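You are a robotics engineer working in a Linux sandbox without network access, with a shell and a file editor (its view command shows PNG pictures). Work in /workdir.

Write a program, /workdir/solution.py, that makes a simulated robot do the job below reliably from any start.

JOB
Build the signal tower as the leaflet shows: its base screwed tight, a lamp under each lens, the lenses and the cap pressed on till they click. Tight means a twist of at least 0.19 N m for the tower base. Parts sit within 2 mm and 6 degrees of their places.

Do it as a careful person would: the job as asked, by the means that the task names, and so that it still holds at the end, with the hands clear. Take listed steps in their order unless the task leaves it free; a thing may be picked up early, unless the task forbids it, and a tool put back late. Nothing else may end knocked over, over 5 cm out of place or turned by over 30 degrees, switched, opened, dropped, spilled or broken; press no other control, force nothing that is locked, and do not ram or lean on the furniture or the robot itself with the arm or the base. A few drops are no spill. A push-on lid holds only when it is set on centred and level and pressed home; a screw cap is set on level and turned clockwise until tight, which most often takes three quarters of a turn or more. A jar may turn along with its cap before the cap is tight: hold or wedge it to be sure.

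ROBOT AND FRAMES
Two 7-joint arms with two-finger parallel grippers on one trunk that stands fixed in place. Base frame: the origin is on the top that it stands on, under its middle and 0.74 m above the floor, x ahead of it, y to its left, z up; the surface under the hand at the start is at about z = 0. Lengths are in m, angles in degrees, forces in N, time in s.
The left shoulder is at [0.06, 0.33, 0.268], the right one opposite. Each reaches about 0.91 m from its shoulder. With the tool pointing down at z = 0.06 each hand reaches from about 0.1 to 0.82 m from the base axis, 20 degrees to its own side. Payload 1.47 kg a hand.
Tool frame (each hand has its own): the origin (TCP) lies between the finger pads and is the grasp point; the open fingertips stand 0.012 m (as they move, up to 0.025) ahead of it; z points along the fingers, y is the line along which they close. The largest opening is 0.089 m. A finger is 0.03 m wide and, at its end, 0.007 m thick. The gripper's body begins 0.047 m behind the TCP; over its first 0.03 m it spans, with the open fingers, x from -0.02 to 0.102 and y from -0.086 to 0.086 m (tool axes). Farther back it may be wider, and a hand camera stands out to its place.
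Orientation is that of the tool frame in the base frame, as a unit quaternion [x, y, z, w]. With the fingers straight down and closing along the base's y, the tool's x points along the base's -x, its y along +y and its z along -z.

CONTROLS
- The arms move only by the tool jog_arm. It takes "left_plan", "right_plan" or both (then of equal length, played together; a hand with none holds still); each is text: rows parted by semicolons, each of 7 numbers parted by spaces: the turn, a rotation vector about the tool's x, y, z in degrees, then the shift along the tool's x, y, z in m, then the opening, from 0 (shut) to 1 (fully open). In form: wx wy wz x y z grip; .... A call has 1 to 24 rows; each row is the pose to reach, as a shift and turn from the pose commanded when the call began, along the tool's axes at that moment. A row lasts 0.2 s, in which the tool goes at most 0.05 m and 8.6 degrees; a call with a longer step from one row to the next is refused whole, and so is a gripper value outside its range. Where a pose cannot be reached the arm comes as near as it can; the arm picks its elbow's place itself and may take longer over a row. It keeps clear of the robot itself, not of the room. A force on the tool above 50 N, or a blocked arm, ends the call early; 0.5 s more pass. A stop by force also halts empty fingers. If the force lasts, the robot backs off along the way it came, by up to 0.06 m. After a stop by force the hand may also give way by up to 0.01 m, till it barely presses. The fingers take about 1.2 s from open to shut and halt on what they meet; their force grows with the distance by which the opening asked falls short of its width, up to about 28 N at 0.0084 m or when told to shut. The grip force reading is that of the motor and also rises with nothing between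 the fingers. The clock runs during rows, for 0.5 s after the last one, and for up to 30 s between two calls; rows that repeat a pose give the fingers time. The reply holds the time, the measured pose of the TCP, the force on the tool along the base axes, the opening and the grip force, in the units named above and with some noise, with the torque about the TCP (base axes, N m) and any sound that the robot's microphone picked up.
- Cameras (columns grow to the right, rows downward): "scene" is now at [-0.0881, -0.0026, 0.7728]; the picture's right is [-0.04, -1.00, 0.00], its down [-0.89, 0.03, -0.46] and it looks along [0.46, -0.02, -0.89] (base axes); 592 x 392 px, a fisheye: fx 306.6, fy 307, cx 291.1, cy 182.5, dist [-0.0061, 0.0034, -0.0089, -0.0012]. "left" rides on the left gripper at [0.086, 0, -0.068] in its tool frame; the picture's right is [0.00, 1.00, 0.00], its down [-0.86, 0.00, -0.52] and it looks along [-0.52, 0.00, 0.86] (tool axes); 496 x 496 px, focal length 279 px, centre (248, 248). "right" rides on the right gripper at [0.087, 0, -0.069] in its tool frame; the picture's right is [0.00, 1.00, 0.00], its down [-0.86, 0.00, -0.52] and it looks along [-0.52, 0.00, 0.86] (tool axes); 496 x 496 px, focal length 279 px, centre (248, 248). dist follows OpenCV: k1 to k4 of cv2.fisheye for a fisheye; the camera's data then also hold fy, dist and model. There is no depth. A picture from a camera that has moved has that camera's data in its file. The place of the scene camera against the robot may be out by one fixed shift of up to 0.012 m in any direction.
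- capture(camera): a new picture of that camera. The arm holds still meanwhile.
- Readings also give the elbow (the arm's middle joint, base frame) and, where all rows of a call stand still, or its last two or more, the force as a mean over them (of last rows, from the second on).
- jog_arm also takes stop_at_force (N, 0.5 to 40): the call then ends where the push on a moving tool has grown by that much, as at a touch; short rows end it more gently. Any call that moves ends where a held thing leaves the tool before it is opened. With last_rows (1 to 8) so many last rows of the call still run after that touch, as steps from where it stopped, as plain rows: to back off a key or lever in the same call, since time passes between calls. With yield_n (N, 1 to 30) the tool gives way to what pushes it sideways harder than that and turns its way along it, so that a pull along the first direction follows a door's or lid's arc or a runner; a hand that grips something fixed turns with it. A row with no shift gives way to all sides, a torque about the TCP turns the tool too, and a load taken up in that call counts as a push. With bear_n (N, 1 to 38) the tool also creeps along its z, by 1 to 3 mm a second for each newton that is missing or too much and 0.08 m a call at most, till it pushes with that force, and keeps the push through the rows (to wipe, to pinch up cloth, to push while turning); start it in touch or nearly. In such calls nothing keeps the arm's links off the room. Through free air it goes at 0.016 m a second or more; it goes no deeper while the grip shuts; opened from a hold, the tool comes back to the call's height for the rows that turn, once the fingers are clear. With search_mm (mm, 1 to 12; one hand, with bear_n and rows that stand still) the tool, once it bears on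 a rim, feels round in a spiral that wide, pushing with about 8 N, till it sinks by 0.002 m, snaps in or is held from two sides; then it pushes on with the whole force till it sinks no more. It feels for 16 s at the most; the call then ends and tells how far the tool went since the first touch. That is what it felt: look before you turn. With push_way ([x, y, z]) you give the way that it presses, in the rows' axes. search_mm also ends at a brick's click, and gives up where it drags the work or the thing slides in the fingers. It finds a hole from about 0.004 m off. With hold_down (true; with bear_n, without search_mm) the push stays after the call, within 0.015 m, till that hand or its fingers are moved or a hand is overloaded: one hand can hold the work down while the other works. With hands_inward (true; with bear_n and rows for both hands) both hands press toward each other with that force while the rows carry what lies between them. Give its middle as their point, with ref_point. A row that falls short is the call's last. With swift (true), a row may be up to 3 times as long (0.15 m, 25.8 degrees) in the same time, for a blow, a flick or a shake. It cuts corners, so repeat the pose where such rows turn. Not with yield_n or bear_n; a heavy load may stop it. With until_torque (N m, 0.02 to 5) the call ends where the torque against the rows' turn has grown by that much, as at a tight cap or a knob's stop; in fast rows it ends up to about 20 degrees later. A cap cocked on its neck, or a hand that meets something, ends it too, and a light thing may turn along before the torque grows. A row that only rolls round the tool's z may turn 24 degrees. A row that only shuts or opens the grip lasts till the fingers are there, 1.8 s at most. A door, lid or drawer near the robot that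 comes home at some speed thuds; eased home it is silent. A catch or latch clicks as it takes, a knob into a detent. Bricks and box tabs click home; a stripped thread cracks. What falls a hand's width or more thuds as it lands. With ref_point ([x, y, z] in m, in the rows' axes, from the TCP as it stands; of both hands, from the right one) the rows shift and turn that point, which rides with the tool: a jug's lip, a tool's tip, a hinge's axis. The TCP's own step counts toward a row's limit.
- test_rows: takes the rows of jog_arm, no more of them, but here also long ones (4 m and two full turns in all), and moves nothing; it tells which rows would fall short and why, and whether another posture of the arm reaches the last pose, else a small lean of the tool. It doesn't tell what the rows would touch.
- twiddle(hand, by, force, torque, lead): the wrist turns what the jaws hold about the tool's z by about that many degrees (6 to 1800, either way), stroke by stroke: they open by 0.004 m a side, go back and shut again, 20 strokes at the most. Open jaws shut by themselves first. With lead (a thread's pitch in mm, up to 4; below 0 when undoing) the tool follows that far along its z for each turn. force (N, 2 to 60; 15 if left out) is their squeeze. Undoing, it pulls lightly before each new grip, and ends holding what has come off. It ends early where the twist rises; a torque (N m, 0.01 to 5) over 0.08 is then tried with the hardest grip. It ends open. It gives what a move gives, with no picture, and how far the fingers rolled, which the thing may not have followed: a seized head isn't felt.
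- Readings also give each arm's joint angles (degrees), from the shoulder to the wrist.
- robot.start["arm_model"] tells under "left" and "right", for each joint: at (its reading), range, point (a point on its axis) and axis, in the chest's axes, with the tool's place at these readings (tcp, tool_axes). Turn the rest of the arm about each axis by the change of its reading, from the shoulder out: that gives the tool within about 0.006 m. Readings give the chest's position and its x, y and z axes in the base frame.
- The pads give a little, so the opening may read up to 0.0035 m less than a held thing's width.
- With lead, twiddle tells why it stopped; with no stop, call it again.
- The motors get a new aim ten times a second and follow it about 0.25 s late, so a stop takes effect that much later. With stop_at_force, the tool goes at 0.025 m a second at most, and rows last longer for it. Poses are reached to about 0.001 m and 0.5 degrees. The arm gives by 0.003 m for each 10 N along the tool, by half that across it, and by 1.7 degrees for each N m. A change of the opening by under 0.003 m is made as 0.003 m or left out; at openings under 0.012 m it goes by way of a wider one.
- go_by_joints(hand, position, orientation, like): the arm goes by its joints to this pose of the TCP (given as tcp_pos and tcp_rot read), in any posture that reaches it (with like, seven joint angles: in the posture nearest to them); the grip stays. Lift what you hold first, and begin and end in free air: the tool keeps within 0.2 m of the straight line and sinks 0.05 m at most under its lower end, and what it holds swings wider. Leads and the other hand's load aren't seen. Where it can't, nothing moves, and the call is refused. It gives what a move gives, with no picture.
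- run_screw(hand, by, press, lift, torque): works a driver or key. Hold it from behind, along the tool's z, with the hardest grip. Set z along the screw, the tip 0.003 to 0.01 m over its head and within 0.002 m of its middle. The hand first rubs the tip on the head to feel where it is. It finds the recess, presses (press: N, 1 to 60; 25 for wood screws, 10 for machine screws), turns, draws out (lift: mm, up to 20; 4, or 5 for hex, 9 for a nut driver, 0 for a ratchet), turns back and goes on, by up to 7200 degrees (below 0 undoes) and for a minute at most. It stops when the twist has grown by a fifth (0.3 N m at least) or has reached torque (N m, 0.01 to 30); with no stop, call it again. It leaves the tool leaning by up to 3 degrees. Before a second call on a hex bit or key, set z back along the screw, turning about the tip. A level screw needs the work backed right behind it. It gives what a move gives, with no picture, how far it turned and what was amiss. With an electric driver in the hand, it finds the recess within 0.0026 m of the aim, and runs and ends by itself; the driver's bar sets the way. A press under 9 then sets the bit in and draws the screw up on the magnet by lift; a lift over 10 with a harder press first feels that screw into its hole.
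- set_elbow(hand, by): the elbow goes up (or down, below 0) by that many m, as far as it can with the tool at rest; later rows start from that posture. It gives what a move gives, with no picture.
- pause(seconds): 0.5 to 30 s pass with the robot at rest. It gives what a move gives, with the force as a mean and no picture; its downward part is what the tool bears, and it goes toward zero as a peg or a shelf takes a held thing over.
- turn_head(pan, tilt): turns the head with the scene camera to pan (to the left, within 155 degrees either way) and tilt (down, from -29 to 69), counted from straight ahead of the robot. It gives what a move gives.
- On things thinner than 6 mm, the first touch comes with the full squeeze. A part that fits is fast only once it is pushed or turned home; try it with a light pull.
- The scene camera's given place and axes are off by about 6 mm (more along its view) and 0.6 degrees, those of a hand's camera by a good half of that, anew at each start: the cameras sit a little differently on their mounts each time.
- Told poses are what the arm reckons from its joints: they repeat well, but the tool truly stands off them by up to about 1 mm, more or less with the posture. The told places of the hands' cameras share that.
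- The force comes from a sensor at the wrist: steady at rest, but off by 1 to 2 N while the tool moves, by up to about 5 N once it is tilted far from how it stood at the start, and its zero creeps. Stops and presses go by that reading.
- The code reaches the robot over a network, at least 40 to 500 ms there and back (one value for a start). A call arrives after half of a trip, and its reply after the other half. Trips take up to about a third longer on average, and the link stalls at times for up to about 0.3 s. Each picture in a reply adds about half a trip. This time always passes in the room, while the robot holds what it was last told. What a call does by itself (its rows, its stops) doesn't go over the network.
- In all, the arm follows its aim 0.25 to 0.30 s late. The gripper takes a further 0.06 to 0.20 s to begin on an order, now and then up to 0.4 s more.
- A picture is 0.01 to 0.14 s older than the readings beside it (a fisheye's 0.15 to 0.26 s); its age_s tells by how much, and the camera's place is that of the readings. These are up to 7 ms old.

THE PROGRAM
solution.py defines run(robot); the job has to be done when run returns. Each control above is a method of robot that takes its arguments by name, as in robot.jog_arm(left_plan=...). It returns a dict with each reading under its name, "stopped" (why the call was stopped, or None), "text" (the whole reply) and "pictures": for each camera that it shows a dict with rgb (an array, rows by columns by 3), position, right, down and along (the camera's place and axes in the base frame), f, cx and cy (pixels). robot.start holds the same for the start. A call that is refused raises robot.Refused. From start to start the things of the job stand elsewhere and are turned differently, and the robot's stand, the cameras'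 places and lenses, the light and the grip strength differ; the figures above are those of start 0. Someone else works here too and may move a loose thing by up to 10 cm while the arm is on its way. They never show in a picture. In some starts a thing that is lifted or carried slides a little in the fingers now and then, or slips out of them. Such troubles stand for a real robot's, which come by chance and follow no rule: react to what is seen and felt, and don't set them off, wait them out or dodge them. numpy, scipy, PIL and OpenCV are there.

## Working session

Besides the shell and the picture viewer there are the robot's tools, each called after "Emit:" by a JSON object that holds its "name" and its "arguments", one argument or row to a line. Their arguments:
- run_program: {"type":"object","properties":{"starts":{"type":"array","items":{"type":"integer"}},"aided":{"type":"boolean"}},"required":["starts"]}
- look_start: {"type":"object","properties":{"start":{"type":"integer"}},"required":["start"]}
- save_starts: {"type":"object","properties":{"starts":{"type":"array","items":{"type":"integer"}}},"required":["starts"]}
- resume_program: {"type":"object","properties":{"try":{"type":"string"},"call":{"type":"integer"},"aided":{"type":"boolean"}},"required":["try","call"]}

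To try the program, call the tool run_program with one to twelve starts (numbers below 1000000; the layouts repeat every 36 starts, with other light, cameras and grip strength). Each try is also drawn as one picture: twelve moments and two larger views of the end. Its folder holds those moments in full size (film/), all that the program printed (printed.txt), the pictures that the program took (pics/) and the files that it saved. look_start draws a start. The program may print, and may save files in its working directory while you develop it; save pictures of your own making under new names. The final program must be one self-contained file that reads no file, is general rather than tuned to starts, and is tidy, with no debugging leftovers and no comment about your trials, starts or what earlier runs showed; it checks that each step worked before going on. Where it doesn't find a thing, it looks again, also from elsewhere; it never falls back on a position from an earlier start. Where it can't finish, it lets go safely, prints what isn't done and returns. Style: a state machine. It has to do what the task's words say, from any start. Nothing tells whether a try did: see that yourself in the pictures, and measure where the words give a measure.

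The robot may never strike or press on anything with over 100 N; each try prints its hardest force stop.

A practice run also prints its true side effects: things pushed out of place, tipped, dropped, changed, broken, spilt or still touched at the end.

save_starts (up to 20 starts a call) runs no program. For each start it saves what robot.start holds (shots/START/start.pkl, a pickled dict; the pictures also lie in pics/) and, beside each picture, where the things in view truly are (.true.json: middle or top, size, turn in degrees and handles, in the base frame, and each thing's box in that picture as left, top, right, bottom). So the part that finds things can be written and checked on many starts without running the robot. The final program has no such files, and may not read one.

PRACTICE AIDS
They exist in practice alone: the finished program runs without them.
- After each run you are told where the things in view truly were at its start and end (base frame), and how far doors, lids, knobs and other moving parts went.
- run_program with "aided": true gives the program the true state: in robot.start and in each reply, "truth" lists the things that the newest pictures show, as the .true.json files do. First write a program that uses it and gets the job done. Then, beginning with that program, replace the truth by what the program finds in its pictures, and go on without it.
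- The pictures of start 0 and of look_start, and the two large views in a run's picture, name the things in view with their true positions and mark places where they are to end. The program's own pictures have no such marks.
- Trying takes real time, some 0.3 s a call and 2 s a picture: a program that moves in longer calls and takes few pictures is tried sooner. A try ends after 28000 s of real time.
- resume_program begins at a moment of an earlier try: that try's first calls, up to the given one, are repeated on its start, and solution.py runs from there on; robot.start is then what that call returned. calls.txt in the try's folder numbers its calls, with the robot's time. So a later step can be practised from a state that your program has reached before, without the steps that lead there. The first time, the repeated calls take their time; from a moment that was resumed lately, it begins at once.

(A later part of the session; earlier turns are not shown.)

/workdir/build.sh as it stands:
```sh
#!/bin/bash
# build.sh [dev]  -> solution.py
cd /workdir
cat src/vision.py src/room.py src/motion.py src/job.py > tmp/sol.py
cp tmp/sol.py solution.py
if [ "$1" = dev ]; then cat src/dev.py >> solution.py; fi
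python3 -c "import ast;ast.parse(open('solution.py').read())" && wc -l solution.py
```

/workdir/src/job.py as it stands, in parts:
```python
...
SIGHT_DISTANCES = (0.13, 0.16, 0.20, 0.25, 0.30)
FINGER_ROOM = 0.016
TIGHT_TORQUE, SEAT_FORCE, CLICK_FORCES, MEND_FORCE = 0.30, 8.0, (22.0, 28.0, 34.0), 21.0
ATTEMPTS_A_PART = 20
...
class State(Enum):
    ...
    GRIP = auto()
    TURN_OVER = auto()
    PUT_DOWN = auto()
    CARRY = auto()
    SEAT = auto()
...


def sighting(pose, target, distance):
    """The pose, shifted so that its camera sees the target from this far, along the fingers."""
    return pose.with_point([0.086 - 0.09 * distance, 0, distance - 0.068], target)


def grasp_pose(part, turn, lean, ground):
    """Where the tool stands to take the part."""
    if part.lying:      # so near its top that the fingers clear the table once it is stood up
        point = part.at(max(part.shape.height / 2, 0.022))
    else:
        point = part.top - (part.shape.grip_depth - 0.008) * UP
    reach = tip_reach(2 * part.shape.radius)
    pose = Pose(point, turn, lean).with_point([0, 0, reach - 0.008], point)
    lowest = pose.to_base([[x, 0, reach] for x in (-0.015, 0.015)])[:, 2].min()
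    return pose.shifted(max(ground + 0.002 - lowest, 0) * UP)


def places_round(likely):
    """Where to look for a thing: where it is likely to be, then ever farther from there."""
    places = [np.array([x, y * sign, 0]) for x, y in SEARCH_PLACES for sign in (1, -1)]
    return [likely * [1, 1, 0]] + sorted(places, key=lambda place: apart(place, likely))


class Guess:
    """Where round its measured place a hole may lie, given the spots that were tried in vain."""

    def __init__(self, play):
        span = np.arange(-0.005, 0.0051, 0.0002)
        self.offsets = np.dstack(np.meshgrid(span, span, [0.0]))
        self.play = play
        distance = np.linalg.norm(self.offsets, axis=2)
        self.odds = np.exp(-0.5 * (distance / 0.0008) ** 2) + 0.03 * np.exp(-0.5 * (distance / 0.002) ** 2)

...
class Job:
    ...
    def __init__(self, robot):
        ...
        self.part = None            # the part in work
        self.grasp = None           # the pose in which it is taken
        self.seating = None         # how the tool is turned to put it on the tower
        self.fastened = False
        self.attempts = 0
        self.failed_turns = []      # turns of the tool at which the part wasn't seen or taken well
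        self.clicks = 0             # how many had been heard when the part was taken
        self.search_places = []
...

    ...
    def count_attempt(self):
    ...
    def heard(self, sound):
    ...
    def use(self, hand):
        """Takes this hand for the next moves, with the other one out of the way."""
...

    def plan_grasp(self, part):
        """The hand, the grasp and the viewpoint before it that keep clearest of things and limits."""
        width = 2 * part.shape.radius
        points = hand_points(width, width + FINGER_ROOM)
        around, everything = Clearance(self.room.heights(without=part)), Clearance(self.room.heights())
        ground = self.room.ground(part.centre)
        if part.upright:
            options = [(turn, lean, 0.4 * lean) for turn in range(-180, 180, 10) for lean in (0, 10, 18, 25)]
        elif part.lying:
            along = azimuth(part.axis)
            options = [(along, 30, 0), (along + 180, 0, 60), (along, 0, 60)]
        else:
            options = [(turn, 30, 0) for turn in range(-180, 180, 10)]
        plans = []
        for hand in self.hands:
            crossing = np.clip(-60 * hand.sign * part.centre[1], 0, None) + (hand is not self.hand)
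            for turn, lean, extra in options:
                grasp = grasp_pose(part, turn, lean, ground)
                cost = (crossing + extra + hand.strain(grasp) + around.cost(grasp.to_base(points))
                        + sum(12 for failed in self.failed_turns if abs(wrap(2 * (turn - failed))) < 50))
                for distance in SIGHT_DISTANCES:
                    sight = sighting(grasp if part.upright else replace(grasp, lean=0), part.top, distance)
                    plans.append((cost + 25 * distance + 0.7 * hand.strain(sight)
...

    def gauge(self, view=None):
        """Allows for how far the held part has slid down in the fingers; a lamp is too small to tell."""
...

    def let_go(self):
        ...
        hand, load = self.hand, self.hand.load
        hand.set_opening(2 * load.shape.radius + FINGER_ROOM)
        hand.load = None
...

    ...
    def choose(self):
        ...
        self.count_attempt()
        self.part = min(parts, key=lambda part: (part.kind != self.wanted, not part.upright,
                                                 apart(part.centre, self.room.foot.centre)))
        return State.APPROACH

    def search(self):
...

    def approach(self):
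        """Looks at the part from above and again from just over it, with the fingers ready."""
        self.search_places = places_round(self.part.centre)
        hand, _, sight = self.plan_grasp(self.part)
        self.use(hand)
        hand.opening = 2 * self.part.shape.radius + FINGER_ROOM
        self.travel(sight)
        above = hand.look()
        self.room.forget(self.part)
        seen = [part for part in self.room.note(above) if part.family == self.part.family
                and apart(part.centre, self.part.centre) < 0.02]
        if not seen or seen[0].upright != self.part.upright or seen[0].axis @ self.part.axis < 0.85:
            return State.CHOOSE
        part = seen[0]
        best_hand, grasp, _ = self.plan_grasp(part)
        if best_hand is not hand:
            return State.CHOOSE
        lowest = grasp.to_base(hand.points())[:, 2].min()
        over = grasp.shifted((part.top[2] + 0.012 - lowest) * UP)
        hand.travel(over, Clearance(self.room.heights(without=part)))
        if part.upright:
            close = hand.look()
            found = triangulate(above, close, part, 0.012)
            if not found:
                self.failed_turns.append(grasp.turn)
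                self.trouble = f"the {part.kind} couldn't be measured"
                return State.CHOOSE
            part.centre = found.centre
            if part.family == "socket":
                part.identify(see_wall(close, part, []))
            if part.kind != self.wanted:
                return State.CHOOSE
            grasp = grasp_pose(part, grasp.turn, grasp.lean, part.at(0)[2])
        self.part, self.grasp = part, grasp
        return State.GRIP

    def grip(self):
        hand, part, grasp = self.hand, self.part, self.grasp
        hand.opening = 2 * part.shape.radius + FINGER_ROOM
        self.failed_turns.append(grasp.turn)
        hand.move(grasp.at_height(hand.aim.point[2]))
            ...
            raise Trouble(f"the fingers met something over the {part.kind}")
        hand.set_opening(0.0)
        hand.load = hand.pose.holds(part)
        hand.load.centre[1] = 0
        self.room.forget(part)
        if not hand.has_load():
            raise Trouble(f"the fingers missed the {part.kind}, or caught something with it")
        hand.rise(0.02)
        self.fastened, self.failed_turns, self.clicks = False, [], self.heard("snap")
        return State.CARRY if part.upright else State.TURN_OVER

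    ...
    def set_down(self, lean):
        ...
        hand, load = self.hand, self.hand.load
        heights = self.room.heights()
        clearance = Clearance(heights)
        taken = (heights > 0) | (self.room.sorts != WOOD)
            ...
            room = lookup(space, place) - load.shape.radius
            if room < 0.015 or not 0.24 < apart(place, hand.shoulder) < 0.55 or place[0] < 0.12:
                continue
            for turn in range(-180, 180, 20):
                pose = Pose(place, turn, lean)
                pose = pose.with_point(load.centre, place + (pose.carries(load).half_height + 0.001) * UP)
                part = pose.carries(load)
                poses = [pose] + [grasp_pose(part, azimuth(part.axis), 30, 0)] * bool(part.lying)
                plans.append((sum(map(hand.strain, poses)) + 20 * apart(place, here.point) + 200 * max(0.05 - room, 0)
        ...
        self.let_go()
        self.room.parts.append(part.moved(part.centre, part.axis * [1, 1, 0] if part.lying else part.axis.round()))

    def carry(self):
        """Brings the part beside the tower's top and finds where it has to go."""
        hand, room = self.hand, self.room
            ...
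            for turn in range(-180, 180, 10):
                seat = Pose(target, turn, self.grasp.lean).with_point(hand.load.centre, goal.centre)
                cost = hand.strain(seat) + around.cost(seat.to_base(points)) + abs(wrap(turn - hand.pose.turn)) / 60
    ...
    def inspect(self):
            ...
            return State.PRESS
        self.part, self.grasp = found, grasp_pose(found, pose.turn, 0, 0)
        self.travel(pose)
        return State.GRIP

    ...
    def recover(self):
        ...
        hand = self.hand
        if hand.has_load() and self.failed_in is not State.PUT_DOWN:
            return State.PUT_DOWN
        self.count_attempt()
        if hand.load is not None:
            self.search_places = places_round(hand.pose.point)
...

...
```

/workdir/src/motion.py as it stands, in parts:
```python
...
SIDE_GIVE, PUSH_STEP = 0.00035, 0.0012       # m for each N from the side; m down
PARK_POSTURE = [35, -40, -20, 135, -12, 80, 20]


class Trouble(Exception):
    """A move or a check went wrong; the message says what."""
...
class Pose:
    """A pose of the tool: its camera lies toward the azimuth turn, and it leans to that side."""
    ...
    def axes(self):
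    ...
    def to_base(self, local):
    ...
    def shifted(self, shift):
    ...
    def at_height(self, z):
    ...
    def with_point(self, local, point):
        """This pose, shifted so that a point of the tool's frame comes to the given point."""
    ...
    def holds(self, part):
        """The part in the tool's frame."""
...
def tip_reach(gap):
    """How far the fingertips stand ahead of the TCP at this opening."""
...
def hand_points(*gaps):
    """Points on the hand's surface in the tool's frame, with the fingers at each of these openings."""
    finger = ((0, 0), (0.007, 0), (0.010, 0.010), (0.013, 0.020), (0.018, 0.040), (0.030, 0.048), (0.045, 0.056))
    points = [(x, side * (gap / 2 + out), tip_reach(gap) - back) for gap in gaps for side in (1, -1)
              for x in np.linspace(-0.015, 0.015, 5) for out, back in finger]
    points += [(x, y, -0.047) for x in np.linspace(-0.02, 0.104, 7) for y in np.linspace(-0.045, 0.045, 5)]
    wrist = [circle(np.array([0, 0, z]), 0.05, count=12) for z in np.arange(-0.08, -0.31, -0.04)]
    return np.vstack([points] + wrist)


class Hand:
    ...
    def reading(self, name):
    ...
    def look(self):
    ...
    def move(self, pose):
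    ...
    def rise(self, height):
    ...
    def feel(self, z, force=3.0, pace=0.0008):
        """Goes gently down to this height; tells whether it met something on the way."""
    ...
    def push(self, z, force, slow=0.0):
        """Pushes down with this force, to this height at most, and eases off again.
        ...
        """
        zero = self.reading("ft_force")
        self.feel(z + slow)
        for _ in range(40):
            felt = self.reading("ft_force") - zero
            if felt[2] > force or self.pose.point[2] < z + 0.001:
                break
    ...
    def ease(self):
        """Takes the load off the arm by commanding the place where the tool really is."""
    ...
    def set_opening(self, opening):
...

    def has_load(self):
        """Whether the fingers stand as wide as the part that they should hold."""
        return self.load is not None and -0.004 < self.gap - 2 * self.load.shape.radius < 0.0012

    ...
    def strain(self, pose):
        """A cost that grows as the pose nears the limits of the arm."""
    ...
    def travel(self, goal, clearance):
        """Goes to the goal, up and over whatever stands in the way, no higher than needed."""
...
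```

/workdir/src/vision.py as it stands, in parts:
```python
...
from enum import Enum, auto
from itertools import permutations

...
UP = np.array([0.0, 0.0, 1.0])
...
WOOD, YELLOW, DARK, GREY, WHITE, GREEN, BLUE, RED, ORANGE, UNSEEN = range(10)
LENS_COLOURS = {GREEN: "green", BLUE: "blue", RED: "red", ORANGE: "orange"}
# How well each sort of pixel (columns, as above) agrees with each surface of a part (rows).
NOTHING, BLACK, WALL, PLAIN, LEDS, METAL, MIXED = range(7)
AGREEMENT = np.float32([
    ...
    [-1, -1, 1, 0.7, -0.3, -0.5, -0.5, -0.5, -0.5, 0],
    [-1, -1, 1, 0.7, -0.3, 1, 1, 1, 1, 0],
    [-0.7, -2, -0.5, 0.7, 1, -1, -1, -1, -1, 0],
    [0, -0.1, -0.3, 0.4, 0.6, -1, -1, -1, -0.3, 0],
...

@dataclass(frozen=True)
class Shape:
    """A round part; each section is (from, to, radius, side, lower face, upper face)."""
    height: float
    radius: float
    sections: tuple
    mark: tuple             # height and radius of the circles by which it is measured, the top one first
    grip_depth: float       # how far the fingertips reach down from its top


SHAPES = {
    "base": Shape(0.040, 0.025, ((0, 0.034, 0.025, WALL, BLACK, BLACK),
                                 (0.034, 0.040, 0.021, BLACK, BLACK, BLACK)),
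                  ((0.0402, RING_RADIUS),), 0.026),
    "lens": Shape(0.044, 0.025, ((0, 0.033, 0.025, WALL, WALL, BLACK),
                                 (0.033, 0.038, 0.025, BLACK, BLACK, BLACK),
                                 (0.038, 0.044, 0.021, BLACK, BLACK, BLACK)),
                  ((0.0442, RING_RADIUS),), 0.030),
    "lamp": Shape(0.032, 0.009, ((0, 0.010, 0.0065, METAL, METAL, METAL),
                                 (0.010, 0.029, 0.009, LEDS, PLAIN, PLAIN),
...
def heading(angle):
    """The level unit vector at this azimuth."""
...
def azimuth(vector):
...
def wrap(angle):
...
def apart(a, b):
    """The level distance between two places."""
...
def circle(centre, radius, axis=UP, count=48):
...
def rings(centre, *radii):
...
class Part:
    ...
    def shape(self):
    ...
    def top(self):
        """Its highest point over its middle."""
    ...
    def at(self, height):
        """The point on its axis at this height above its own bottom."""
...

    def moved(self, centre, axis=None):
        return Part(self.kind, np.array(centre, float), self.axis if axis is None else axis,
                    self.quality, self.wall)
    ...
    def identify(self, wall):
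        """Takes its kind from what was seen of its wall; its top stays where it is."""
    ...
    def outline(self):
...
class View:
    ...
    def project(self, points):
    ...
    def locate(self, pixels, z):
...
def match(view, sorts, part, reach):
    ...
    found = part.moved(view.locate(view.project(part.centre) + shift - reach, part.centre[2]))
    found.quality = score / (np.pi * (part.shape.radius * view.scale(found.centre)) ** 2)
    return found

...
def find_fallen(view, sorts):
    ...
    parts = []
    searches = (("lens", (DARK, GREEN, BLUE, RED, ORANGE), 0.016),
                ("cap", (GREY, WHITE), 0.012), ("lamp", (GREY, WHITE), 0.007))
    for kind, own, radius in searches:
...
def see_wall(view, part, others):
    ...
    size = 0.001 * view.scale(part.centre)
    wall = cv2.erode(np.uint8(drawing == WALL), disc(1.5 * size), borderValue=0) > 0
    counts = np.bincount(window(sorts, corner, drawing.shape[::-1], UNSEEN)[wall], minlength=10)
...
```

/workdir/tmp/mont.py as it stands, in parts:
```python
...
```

View /workdir/tmp/a.png

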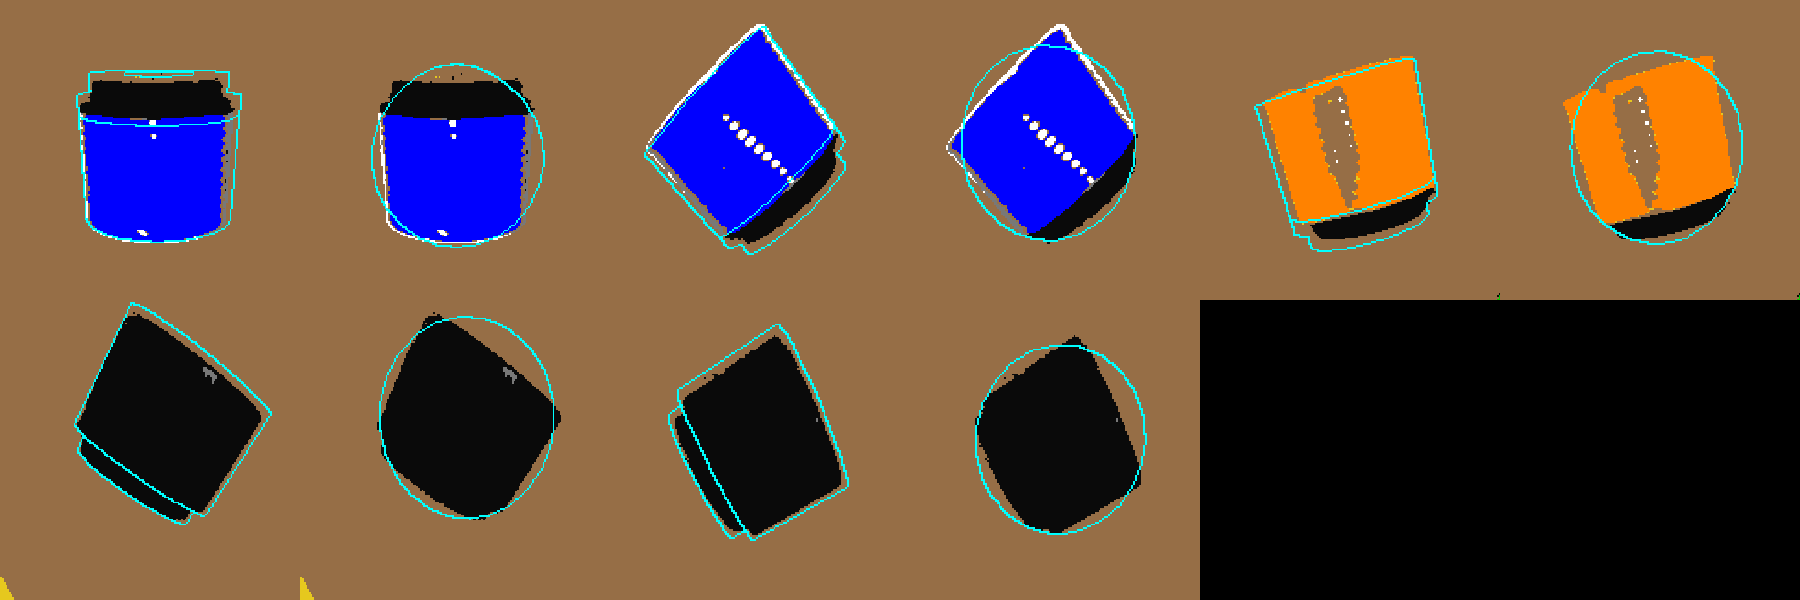

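```bash
cd /workdir && python3 - <<'E'
import re
p='src/vision.py'; s=open(p).read()
s=s.replace('''    "lens": Shape(0.044, 0.025, ((0, 0.033, 0.025, WALL, WALL, BLACK),''','''    "lens": Shape(0.044, 0.025, ((0, 0.033, 0.024, WALL, WALL, BLACK),''')
s=s.replace('''    found.quality = score / (np.pi * (part.shape.radius * view.scale(found.centre)) ** 2)
''','''    size = part.shape.radius * view.scale(view.locate(view.project(found.centre), part.shape.radius))
    found.quality = score / (np.pi * size ** 2)
''')
s=s.replace('''    searches = (("lens", (DARK, GREEN, BLUE, RED, ORANGE), 0.016),
''','''    searches = (("lens", tuple(LENS_COLOURS), 0.014), ("base", (DARK,), 0.016),
''')
open(p,'w').write(s)
E
./build.sh >/dev/null; cd tmp; export OMP_NUM_THREADS=1; time BAD=1 N=48 python3 t23.py
```

```text
('base', 'L') far  lll err max 0.0 | ('base', 'L') near LLLLLLLL err max 8.6 | 
('blue', 'I') far  IIILII err max 7.3 | ('blue', 'I') near I-IIIIII err max 10.7 | 
('blue', 'L') far  III err max 0.0 | ('blue', 'L') near IILLLI err max 1.9 | 
('cap', 'I') far  II err max 9.6 | ('cap', 'I') near IIII err max 8.8 | 
('cap', 'L') far  L err max 2.7 | ('cap', 'L') near LLL err max 5.8 | 
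('green', 'I') far  IIII err max 8.9 | ('green', 'I') near IIIIII err max 7.3 | 
('orange', 'I') far  I err max 1.8 | ('orange', 'I') near II err max 1.2 | 
('orange', 'L') far  ILILILLI err max 15.6 | ('orange', 'L') near LLILLLL err max 15.4 | 
('red', 'I') far  II err max 2.1 | ('red', 'I') near II err max 0.8 | 
('red', 'L') far  ILLLL err max 9.7 | ('red', 'L') near LLILL err max 7.5 | 
real	1m0.706s
user	1m31.776s
sys	0m2.108s
```

View /workdir/tmp/a.png

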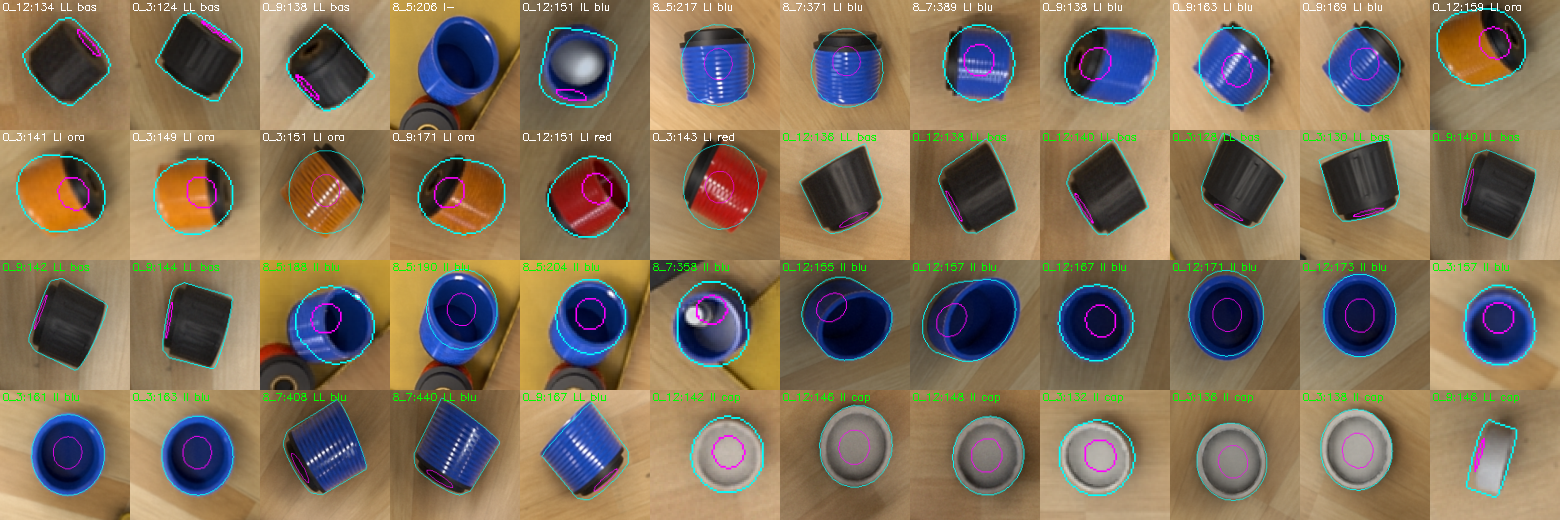

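```bash
cd /workdir && python3 - <<'E'
p='src/vision.py'; s=open(p).read()
s=s.replace('''NOTHING, BLACK, WALL, PLAIN, LEDS, METAL, MIXED = range(7)''','''NOTHING, BLACK, RIBBED, TINTED, PLAIN, LEDS, METAL, MIXED = range(8)''')
s=s.replace('''    [-1, -1, 1, 0.7, -0.3, 1, 1, 1, 1, 0],
''','''    [-1, -1, 1, 0.7, 0, -0.5, -0.5, -0.5, -0.5, 0],
    [-0.6, -1, 0, 0.3, 0.3, 1, 1, 1, 1, 0],
''')
s=s.replace("(0, 0.034, 0.025, WALL, BLACK, BLACK)","(0, 0.034, 0.025, RIBBED, BLACK, BLACK)")
s=s.replace("(0, 0.033, 0.024, WALL, WALL, BLACK)","(0, 0.033, 0.024, TINTED, TINTED, BLACK)")
s=s.replace("np.uint8(drawing == WALL)","np.uint8(np.isin(drawing, (RIBBED, TINTED)))")
open(p,'w').write(s)
E
grep -n WALL src/*.py; ./build.sh >/dev/null; cd tmp; export OMP_NUM_THREADS=1; time BAD=1 N=24 python3 t23.py
```

```text
('base', 'L') far  lll err max 0.0 | ('base', 'L') near LLLLLLLL err max 8.6 | 
('blue', 'I') far  IIIIII err max 8.7 | ('blue', 'I') near I-IIIIII err max 10.7 | 
('blue', 'L') far  LLL err max 1.4 | ('blue', 'L') near LLLLLL err max 1.9 | 
('cap', 'I') far  II err max 9.6 | ('cap', 'I') near IIII err max 8.8 | 
('cap', 'L') far  L err max 2.7 | ('cap', 'L') near LLL err max 5.8 | 
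('green', 'I') far  IIII err max 8.9 | ('green', 'I') near IIIIII err max 7.3 | 
('orange', 'I') far  I err max 1.8 | ('orange', 'I') near II err max 1.6 | 
('orange', 'L') far  LLLLLLLL err max 16.5 | ('orange', 'L') near LLLLLLL err max 15.7 | 
('red', 'I') far  II err max 2.1 | ('red', 'I') near II err max 0.8 | 
('red', 'L') far  LLLLL err max 9.7 | ('red', 'L') near LLLLL err max 7.5 | 
real	1m0.075s
user	1m32.573s
sys	0m2.091s
```

```bash
cd /workdir/tmp && cat fallen_set.py | head -40; cat > t26.py <<'E'
from fallen_set import *
from multiprocessing import Pool
def one(s):
    job,v=get(s); got=find_parts(v,job.room.fixtures(),job.room.foot); out=[]
    for t in s[3]:
        c=np.array(t['centre'])
        if not v.shows(rings(c,.04)).all() or apart(c,v.origin)>.8*v.origin[2]: continue
        g=sorted([q for q in got if apart(q.centre,c)<.035],key=lambda q:apart(q.centre,c))
        if g and apart(g[0].centre,c)>.004: out.append(f"{s[0]}:{s[1]} {t['name'][:6]} true {np.round(c*1000)} tilt {t['tilt']} got {np.round(g[0].centre*1000)} {np.round(g[0].axis,1)} q{g[0].quality:.2f} sc{v.scale(c):.0f}")
    return out
if __name__=='__main__':
    with Pool(2) as P: print("\n".join(sum(P.map(one,pickle.load(open('fallen.pkl','rb'))),[])))
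E
export OMP_NUM_THREADS=1; python3 t26.py
```

```text
from lv import *
import snap,os
KN={'tower cap':'cap','tower base':'base','green lens':'green','blue lens':'blue','red lens':'red','orange lens':'orange','plug-in lamp':'lamp'}
def samples():
    S=[]
    for run in sorted(os.path.basename(r) for r in glob.glob('/workdir/runs/040_*')+glob.glob('/workdir/runs/038_*')):
        snaps=sorted(int(os.path.basename(f)[1:5]) for f in glob.glob(f'/workdir/runs/{run}/s*.bin')); seen={}
        for f in sorted(glob.glob(f'/workdir/runs/{run}/v*.pkl')):
            d=pickle.load(open(f,'rb')); n=int(f[-8:-4])
            if d['state'] not in('SEARCH','APPROACH'): continue
            T=[t for t in d['truth'] if t['name'] in KN and t['tilt']>45 and t['name']!='plug-in lamp']
            if run[:3]=='040':
                T=[dict(name={v:k for k,v in KN.items()}[k],centre=c*[1,1,0]+[0,0,.023 if k!='cap' or abs(a[2])<.5 else .01],tilt=180 if a[2]<-.5 else 90,az=azimuth(a)) for k,c,a in pickle.load(open(f'/workdir/runs/{run}/made.pkl','rb'))]
            if not T: continue
            key=tuple(np.round(d['pos']*50))+tuple(np.round(T[0]['centre'],2))
            if key in seen: continue
            seen[key]=1; S.append((run,n,max(s for s in snaps if s<n),T))
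    return S
def get(s):
    job=snap.load(s[0],s[2]); return job,rv(s[0],s[1])
if __name__=='__main__':
    S=samples(); pickle.dump(S,open('fallen.pkl','wb')); print(len(S))
038_start5:188 blue l true [ 287. -260.   33.] tilt 144 got [ 292. -265.   24.] [-0. -0. -1.] q1.12 sc795
038_start5:190 blue l true [ 287. -260.   33.] tilt 144 got [ 297. -261.   24.] [-0. -0. -1.] q1.13 sc1455
038_start5:204 blue l true [ 288. -263.   33.] tilt 144 got [ 295. -265.   24.] [-0. -0. -1.] q1.11 sc833
040_start12:134 tower  true [120.  96.  23.] tilt 90 got [116.  91.  27.] [-0.8 -0.6  0. ] q0.93 sc768
040_start12:142 tower  true [456. 288.  10.] tilt 180 got [455. 279.  12.] [-0. -0. -1.] q0.69 sc739
040_start12:146 tower  true [456. 288.  10.] tilt 180 got [455. 280.  12.] [-0. -0. -1.] q0.61 sc1769
040_start12:148 tower  true [456. 288.  10.] tilt 180 got [455. 280.  12.] [-0. -0. -1.] q0.66 sc1436
040_start12:151 green  true [ 385. -504.   23.] tilt 180 got [ 380. -512.   24.] [-0. -0. -1.] q1.45 sc827
040_start12:151 blue l true [ 169. -552.   23.] tilt 180 got [ 175. -546.   24.] [-0. -0. -1.] q0.60 sc767
040_start12:155 blue l true [ 169. -552.   23.] tilt 180 got [ 178. -551.   24.] [-0. -0. -1.] q1.43 sc1404
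040_start12:157 blue l true [ 169. -552.   23.] tilt 180 got [ 179. -549.   24.] [-0. -0. -1.] q1.45 sc1395
040_start12:159 green  true [ 385. -504.   23.] tilt 180 got [ 383. -511.   24.] [-0. -0. -1.] q0.87 sc758
040_start12:159 orange true [ 505. -408.   23.] tilt 90 got [ 520. -413.   27.] [-0.1 -1.   0. ] q1.07 sc804
040_start12:163 green  true [ 385. -504.   23.] tilt 180 got [ 381. -510.   24.] [-0. -0. -1.] q1.25 sc1829
040_start12:165 green  true [ 385. -504.   23.] tilt 180 got [ 382. -510.   24.] [-0. -0. -1.] q1.21 sc1476
040_start12:167 blue l true [ 169. -552.   23.] tilt 180 got [ 175. -553.   24.] [-0. -0. -1.] q1.18 sc834
040_start12:171 blue l true [ 169. -552.   23.] tilt 180 got [ 178. -554.   24.] [-0. -0. -1.] q1.16 sc1688
040_start12:173 blue l true [ 169. -552.   23.] tilt 180 got [ 176. -551.   24.] [-0. -0. -1.] q1.33 sc1385
040_start12:175 orange true [ 505. -408.   23.] tilt 90 got [ 520. -412.   27.] [-0.2 -1.   0. ] q0.66 sc807
040_start12:179 orange true [ 505. -408.   23.] tilt 90 got [ 520. -410.   27.] [-0.2 -1.   0. ] q0.94 sc1646
040_start12:181 green  true [ 385. -504.   23.] tilt 180 got [ 383. -508.   24.] [-0. -0. -1.] q1.16 sc1070
040_start12:181 orange true [ 505. -408.   23.] tilt 90 got [ 520. -411.   27.] [-0.2 -1.   0. ] q0.91 sc1365
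040_start3:124 tower  true [120.  96.  23.] tilt 90 got [111.  90.  27.] [-0.8 -0.6  0. ] q0.94 sc835
040_start3:128 tower  true [120.  96.  23.] tilt 90 got [113.  91.  27.] [0.7 0.7 0. ] q1.13 sc1765
040_start3:130 tower  true [120.  96.  23.] tilt 90 got [113.  90.  27.] [0.8 0.6 0. ] q1.04 sc1429
040_start3:132 tower  true [480. 360.  10.] tilt 180 got [479. 366.  12.] [-0. -0. -1.] q0.66 sc774
040_start3:136 tower  true [480. 360.  10.] tilt 180 got [480. 366.  12.] [-0. -0. -1.] q0.72 sc1910
040_start3:138 tower  true [480. 360.  10.] tilt 180 got [480. 367.  12.] [-0. -0. -1.] q0.71 sc1535
040_start3:141 red le true [ 288. -432.   23.] tilt 90 got [ 296. -435.   27.] [0.2 1.  0. ] q0.40 sc740
040_start3:143 red le true [ 288. -432.   23.] tilt 90 got [ 295. -434.   27.] [0.2 1.  0. ] q0.92 sc1904
040_start3:145 red le true [ 288. -432.   23.] tilt 90 got [ 295. -435.   27.] [0.2 1.  0. ] q0.88 sc1598
040_start3:147 red le true [ 288. -432.   23.] tilt 90 got [ 294. -435.   27.] [0.2 1.  0. ] q0.78 sc1328
040_start3:149 red le true [ 288. -432.   23.] tilt 90 got [ 297. -435.   27.] [0.1 1.  0. ] q0.41 sc692
040_start3:149 orange true [ 432. -360.   23.] tilt 90 got [ 433. -364.   27.] [-0.2 -1.   0. ] q0.90 sc784
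040_start3:153 green  true [ 480. -456.   23.] tilt 180 got [ 481. -451.   24.] [-0. -0. -1.] q1.35 sc1348
040_start3:171 orange true [ 432. -360.   23.] tilt 90 got [ 433. -364.   27.] [-0.2 -1.   0. ] q0.93 sc1158
040_start9:152 tower  true [528. 313.  23.] tilt 90 got [523. 315.  27.] [0.5 0.9 0. ] q0.36 sc1355
```

```bash
cd /workdir/tmp && export OMP_NUM_THREADS=1; ls ../runs | tr '\n' ' ' | tail -c 700; echo; time python3 t18.py $(ls ../runs | grep -E "^03[67]_") 2>&1 | cut -c1-220
```

```text
start4 025_start8 026_start8 027_start8 028_start22 029_start22 030_start22 031_start22 032_start22 033_start22 034_start2 034_start22 034_start32 034_start35 034_start4 034_start8 035_start36 035_start39 035_start41 035_start42 035_start43 035_start45 035_start46 035_start47 035_start48 035_start50 035_start51 035_start52 036_start47 036_start53 036_start54 036_start55 036_start56 036_start57 036_start59 036_start60 036_start62 036_start63 036_start64 036_start65 037_start37 037_start49 037_start56 037_start61 037_start62 037_start63 037_start66 037_start67 037_start69 037_start70 038_start0 038_start1 038_start3 038_start5 038_start6 038_start7 039_start3 040_start12 040_start3 040_start9 
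start47 1.7:l1.07L-12 2.2:l1.17L-8
start53 
start54 
    FP #302lamp[328, 205]1.88
start55 
start56 
    FP #21cap[188, 55]0.66
start57 
start59 
start60 
    FP #42base[231, 337]0.81
start62 1.3:l0.90L-68 0.7:l1.02L-64 0.7:l1.13L-68 0.8:l1.07L-64 0.8:l0.94L-68
    FP #323lamp[365, 226]2.22
start63 
start64 
    FP #42base[171, 278]0.67
start65 
start37 
    FP #242red[252, -311]0.72
start49 
    FP #10base[172, 301]0.88 #42lamp[229, 298]0.82
start56 
    FP #21cap[190, 55]0.65
start61 
    FP #44base[193, 278]0.82
start62 
start63 
start66 
start67 
start69 
    FP #17base[256, -261]0.28 #231lamp[288, 250]0.78
start70 
    FP #218lamp[296, 329]0.84
real	5m5.652s
user	6m48.216s
sys	0m8.843s
```

```bash
cd /workdir/tmp && cat > t27.py <<'E'
from lv import *
import snap,os
L=[('036_start54',302),('036_start56',21),('036_start60',42),('036_start62',323),('036_start64',42),('037_start37',242),('037_start49',10),('037_start49',42),('037_start61',44),('037_start69',17),('037_start69',231),('037_start70',218)]
ims=[]
for run,n in L:
    snaps=sorted(int(os.path.basename(f)[1:5]) for f in glob.glob(f'/workdir/runs/{run}/s*.bin'))
    job=snap.load(run,max(max([s for s in snaps if s<n]),snaps[2])); f=f'/workdir/runs/{run}/v{n:04d}.pkl'
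    v=lv(f,mount=[h.mount for h in job.hands if h.side==pickle.load(open(f,'rb'))['side']][0])
    got=[q for q in find_parts(v,job.room.fixtures(),job.room.foot) if not q.upright]
    for q in got[:1]:
        im=np.array(v.picture['rgb']); m=np.uint8(v.cover(q.outline(),1)); cv2.drawContours(im,cv2.findContours(m,0,1)[0],-1,(0,255,255),1)
        px=np.round(v.project(q.centre)).astype(int); rad=int(0.07*v.scale(q.centre))
        a=cv2.resize(window(im,px-rad,(2*rad,2*rad),0),(240,240),interpolation=cv2.INTER_AREA)
        t=min(v.d['truth'],key=lambda t:apart(t['centre'],q.centre))
        cv2.putText(a,f"{run[9:]}:{n} {q.kind} {v.d['state'][:4]} {t['name'][:9]} {apart(t['centre'],q.centre)*1000:.0f}",(2,12),0,0.42,(255,255,255),1); ims.append(a)
mont(ims,6,'a.png',1)
E
export OMP_NUM_THREADS=1; python3 t27.py
```

```text
(no output)
```

View /workdir/tmp/a.png

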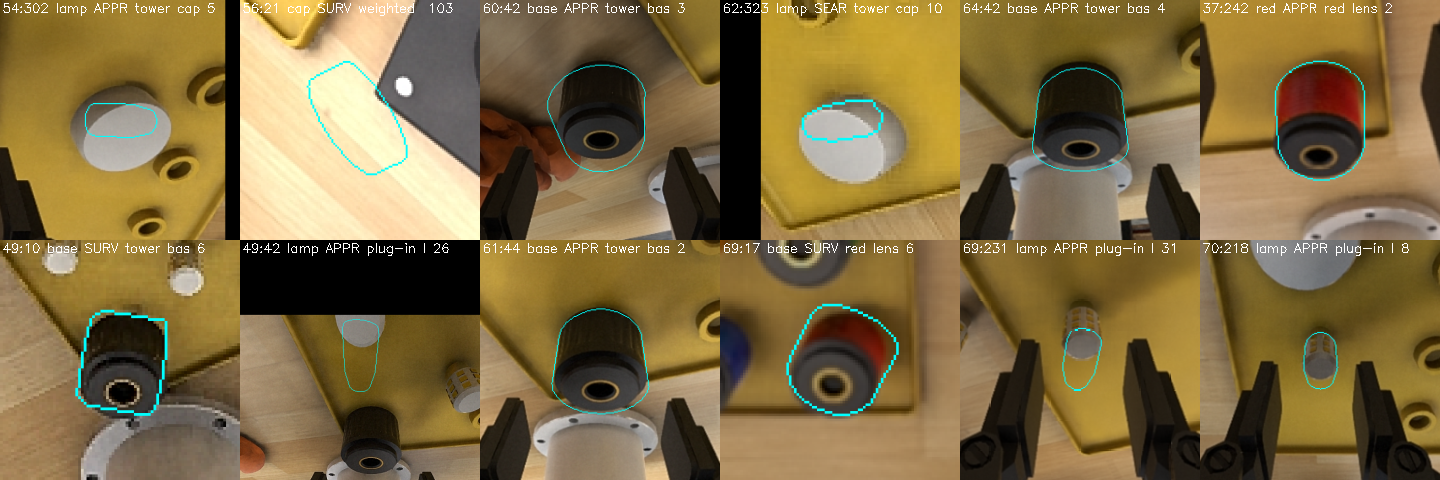

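```bash
cd /workdir && cp -r src tmp/src_ctx6 && python3 - <<'E'
def edit(p, pairs):
    s=open(p).read()
    for a,b in pairs:
        assert s.count(a)==1,(p,s.count(a),a)
        s=s.replace(a,b)
    open(p,'w').write(s)
def between(p,a,b,new):
    s=open(p).read(); i=s.index(a); j=s.index(b,i); open(p,'w').write(s[:i]+new+s[j:])

edit('src/vision.py',[('''    def moved(self, centre, axis=None):
''','''    def width(self, way):
        """How wide it is between fingers that close along this way."""
        return self.shape.height if abs(self.axis @ way) > 0.7 else 2 * self.shape.radius

    def moved(self, centre, axis=None):
''')])

edit('src/motion.py',[
('''    wrist = [circle(np.array([0, 0, z]), 0.05, count=12) for z in np.arange(-0.08, -0.31, -0.04)]
''','''    points += [(x, y, z) for x, z in CAMERA_PROFILE for y in (-0.015, 0.015)]
    points += [(-0.056, y, z) for y in (-0.02, 0.02) for z in (-0.085, -0.12)]
    wrist = [circle(np.array([0, 0, z]), 0.05 if z > -0.19 else 0.06, count=12) for z in np.arange(-0.08, -0.31, -0.04)]
'''),
('''    finger = ((0, 0), (0.007, 0), (0.010, 0.010), (0.013, 0.020), (0.018, 0.040), (0.030, 0.048), (0.045, 0.056))
''',''),
("for out, back in finger]","for out, back in FINGER_PROFILE]"),
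('''PARK_POSTURE = [35, -40, -20, 135, -12, 80, 20]
''','''MOST_DRIFT = 0.004
PARK_POSTURE = [35, -40, -20, 135, -12, 80, 20]

# A finger's back, from its pad and its tip; the camera's housing, in the tool's x and z.
FINGER_PROFILE = ((0, 0), (0.007, 0), (0.010, 0.010), (0.013, 0.020), (0.018, 0.040), (0.030, 0.048), (0.045, 0.056))
CAMERA_PROFILE = ((0.10, -0.066), (0.11, -0.088), (0.095, -0.098), (0.06, -0.11))
'''),
('''        zero = self.reading("ft_force")
        self.feel(z + slow)
''','''        zero, start = self.reading("ft_force"), self.aim.point
        self.feel(z + slow)
'''),
("if felt[2] > force or self.pose.point[2] < z + 0.001:","if felt[2] > force or self.pose.point[2] < z + 0.001 or apart(self.aim.point, start) > MOST_DRIFT:"),
('''    def has_load(self):
''','''    def load_width(self):
        return self.load.width([0, 1, 0])

    def has_load(self):
'''),
("self.gap - 2 * self.load.shape.radius < 0.0012","self.gap - self.load_width() < 0.0012"),
])

p='src/job.py'
edit(p,[
('''    TURN_OVER = auto()
    PUT_DOWN = auto()
''','''    SET_DOWN = auto()
'''),
('''        self.grasp = None           # the pose in which it is taken
''','''        self.plan = None            # how it is taken
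        self.failed_plans = []
        self.free_place = None      # where a part was last set down
'''),
('''        self.failed_turns = []      # turns of the tool at which the part wasn't seen or taken well
''',''),
("hand.set_opening(2 * load.shape.radius + FINGER_ROOM)","hand.set_opening(hand.load_width() + FINGER_ROOM)"),
("seat = Pose(target, turn, self.grasp.lean)","seat = Pose(target, turn, self.plan.grasp.lean)"),
])
between(p,'def grasp_pose(','def places_round(','''def grasp_pose(part, turn, lean, ground):
    """Where the tool stands to take the part."""
    across = heading(turn + 90)
    if part.lying:      # so near its top that the fingers clear the table once it is stood up
        point = part.at(max(part.shape.height / 2, 0.022))
        point -= (point - part.centre) @ across * across
    else:
        point = part.top - (part.shape.grip_depth - 0.008) * UP
    reach = tip_reach(part.width(across))
    pose = Pose(point, turn, lean).with_point([0, 0, reach - 0.008], point)
    lowest = pose.to_base([[x, 0, reach] for x in (-0.015, 0.015)])[:, 2].min()
    return pose.shifted(max(ground + 0.002 - lowest, 0) * UP)


def ways_to_take(part):
    """Each is the tool's turn and lean, the lean at which the part is set down again if it is, and a cost.

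    A fallen part is tipped a quarter turn nearer to upright, or else moved to where it can be.
    """
    if part.upright:
        return [(turn, lean, None, 0.4 * lean) for turn in range(-180, 180, 10) for lean in (0, 10, 18, 25)]
    turns = azimuth(part.axis) + np.arange(0, 360, 90 if part.lying else 15)
    return ([(turn, TIPPING_LEAN, TIPPING_LEAN - 90, 20) for turn in (turns[:1] if part.lying else turns)]
            + [(turn, lean, lean, 70 + 0.2 * abs(lean)) for turn in turns for lean in (-30, -15, 0, 15, 25)])


''')
edit(p,[('''FINGER_ROOM = 0.016
''','''FINGER_ROOM, TIPPING_LEAN = 0.016, 30
'''),
('''def sighting(pose, target, distance):
''','''@dataclass
class Plan:
    """How a part is taken."""
    hand: Hand
    grasp: Pose
    set_down_lean: float = None     # none if it goes straight to the tower
    sight: Pose = None              # from where it is looked at first
    cost: float = 0.0

    def warns_of(self, hand, grasp):
        """What a grasp costs more, now that this plan has failed."""
        change = wrap(grasp.turn - self.grasp.turn)
        if apart(grasp.point, self.grasp.point) > 0.04 or abs(wrap(2 * change)) > 50:
            return 0
        return 40 if hand is self.hand and abs(change) < 90 else 12


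def sighting(pose, target, distance):
''')])
between(p,'    def plan_grasp(','    def gauge(','''    def plan_grasp(self, part):
        """The plan that keeps clearest of things, of the arms' limits and of what has failed."""
        around, everything = Clearance(self.room.heights(without=part)), Clearance(self.room.heights())
        ground = self.room.ground(part.centre)
        plans = []
        for turn, lean, set_down_lean, extra in ways_to_take(part):
            width = part.width(heading(turn + 90))
            points = hand_points(width, width + FINGER_ROOM)
            grasp = grasp_pose(part, turn, lean, ground)
            extra += around.cost(grasp.to_base(points))
            stances = [grasp] if part.upright else [Pose(part.top, turn + change) for change in (0, 90, 180, 270)]
            for stance, distance in product(stances, SIGHT_DISTANCES):
                sight = sighting(stance, part.top, distance)
                cost = extra + 25 * distance + everything.cost(sight.to_base(points))
                for hand in self.hands:
                    crossing = max(-60 * hand.sign * part.centre[1], 0) + (hand is not self.hand)
                    failures = sum(plan.warns_of(hand, grasp) for plan in self.failed_plans)
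                    plans.append(Plan(hand, grasp, set_down_lean, sight,
                                      cost + crossing + failures + hand.strain(grasp) + 0.7 * hand.strain(sight)))
        return min(plans, key=lambda plan: plan.cost)

''')
edit('src/vision.py',[("from itertools import permutations","from itertools import permutations, product")])
edit(p,[('''        self.part = min(parts, key=lambda part: (part.kind != self.wanted, not part.upright,
                                                 apart(part.centre, self.room.foot.centre)))
        return State.APPROACH
''','''        parts = [part for part in parts if part.kind == self.wanted] or parts
        self.part, self.plan = min(((part, self.plan_grasp(part)) for part in parts), key=lambda pair: pair[1].cost)
        return State.APPROACH
''')])
between(p,'    def approach(','        heights = self.room.heights()\n        clearance','''    def approach(self):
        """Looks at the part from above and again from just over it, with the fingers ready."""
        room, hand = self.room, self.plan.hand
        self.search_places = places_round(self.part.centre)
        self.use(hand)
        hand.opening = self.part.width(self.plan.grasp.axes[:, 1]) + FINGER_ROOM
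        self.travel(self.plan.sight)
        above = hand.look()
        room.forget(self.part)
        seen = [part for part in room.note(above) if part.family == self.part.family
                and apart(part.centre, self.part.centre) < 0.02]
        if not seen:
            return State.CHOOSE
        part = self.part = seen[0]
        plan = self.plan = self.plan_grasp(part)
        if plan.hand is not hand:
            return State.CHOOSE
        hand.set_opening(part.width(plan.grasp.axes[:, 1]) + FINGER_ROOM)
        lowest = plan.grasp.to_base(hand.points())[:, 2].min()
        hand.travel(plan.grasp.shifted((part.top[2] + 0.012 - lowest) * UP), Clearance(room.heights(without=part)))
        if not part.upright:
            return State.GRIP
        close = hand.look()
        found = triangulate(above, close, part, 0.012)
        if not found:
            self.failed_plans.append(plan)
            self.trouble = f"the {part.kind} couldn't be measured"
            return State.CHOOSE
        part.centre = found.centre
        if part.family == "socket":
            part.identify(see_wall(close, part, []))
        if part.kind != self.wanted:
            return State.CHOOSE
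        plan.grasp = grasp_pose(part, plan.grasp.turn, plan.grasp.lean, part.at(0)[2])
        propped = part.at(0)[2] > room.ground(part.centre) + 0.0035
        if propped and (self.free_place is None or apart(part.centre, self.free_place) > 0.02):
            plan.set_down_lean = plan.grasp.lean
        return State.GRIP

    def grip(self):
        hand, part, grasp = self.hand, self.part, self.plan.grasp
        hand.opening = part.width(grasp.axes[:, 1]) + FINGER_ROOM
        hand.move(grasp.at_height(hand.aim.point[2]))
        if hand.feel(grasp.point[2], 5, 0.003) and hand.pose.point[2] > grasp.point[2] + 0.004:
            raise Trouble(f"the fingers met something over the {part.kind}")
        hand.set_opening(0.0)
        hand.load = hand.pose.holds(part)
        hand.load.centre[1] = 0
        self.room.forget(part)
        if not hand.has_load():
            raise Trouble(f"the fingers missed the {part.kind}, or caught something with it")
        hand.rise(0.02)
        self.fastened, self.clicks = False, self.heard("snap")
        return State.CARRY if self.plan.set_down_lean is None else State.SET_DOWN

    def set_down(self):
        """Sets the held part on a free place, where it can be taken well again."""
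        hand, load = self.hand, self.hand.load
''')
edit(p,[("or place[0] < 0.12:","or place[0] < 0.18:"),
("pose = Pose(place, turn, lean)\n","pose = Pose(place, turn, self.plan.set_down_lean)\n"),
("grasp_pose(part, azimuth(part.axis), 30, 0)","grasp_pose(part, azimuth(part.axis), TIPPING_LEAN, 0)"),
('''if part.lying else part.axis.round()))
''','''if part.lying else part.axis.round()))
        self.free_place = part.centre
        return State.CHOOSE
'''),
('''        hand.set_opening(0.0)
        for force in CLICK_FORCES:
            hand.move(pose.shifted(0.009 * UP))
            hand.push(pose.point[2] - 0.005, force, slow=0.0085)
''','''        hand.set_opening(0.0)
        for force in CLICK_FORCES:
            hand.move(pose.at_height(hand.aim.point[2]))
            if hand.feel(pose.point[2] + 0.004):        # it stands too high to be in its seat
                hand.rise(0.009)
                return State.INSPECT
            hand.push(pose.point[2] - 0.005, force, slow=0.0085)
'''),
('''        self.part, self.grasp = found, grasp_pose(found, pose.turn, 0, 0)
''','''        self.part, self.plan = found, Plan(hand, grasp_pose(found, pose.turn, 0, 0), set_down_lean=0)
'''),
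('''        if hand.has_load() and self.failed_in is not State.PUT_DOWN:
            return State.PUT_DOWN
        self.count_attempt()
''','''        if self.failed_in in (State.APPROACH, State.GRIP):
            self.failed_plans.append(self.plan)
        if hand.has_load() and self.failed_in is not State.SET_DOWN:
            hand.ease()
            hand.rise(0.035)
            self.plan.set_down_lean = self.plan.grasp.lean
            return State.SET_DOWN
        self.count_attempt()
'''),
])
E
./build.sh dev
```

```text
1843 solution.py
```

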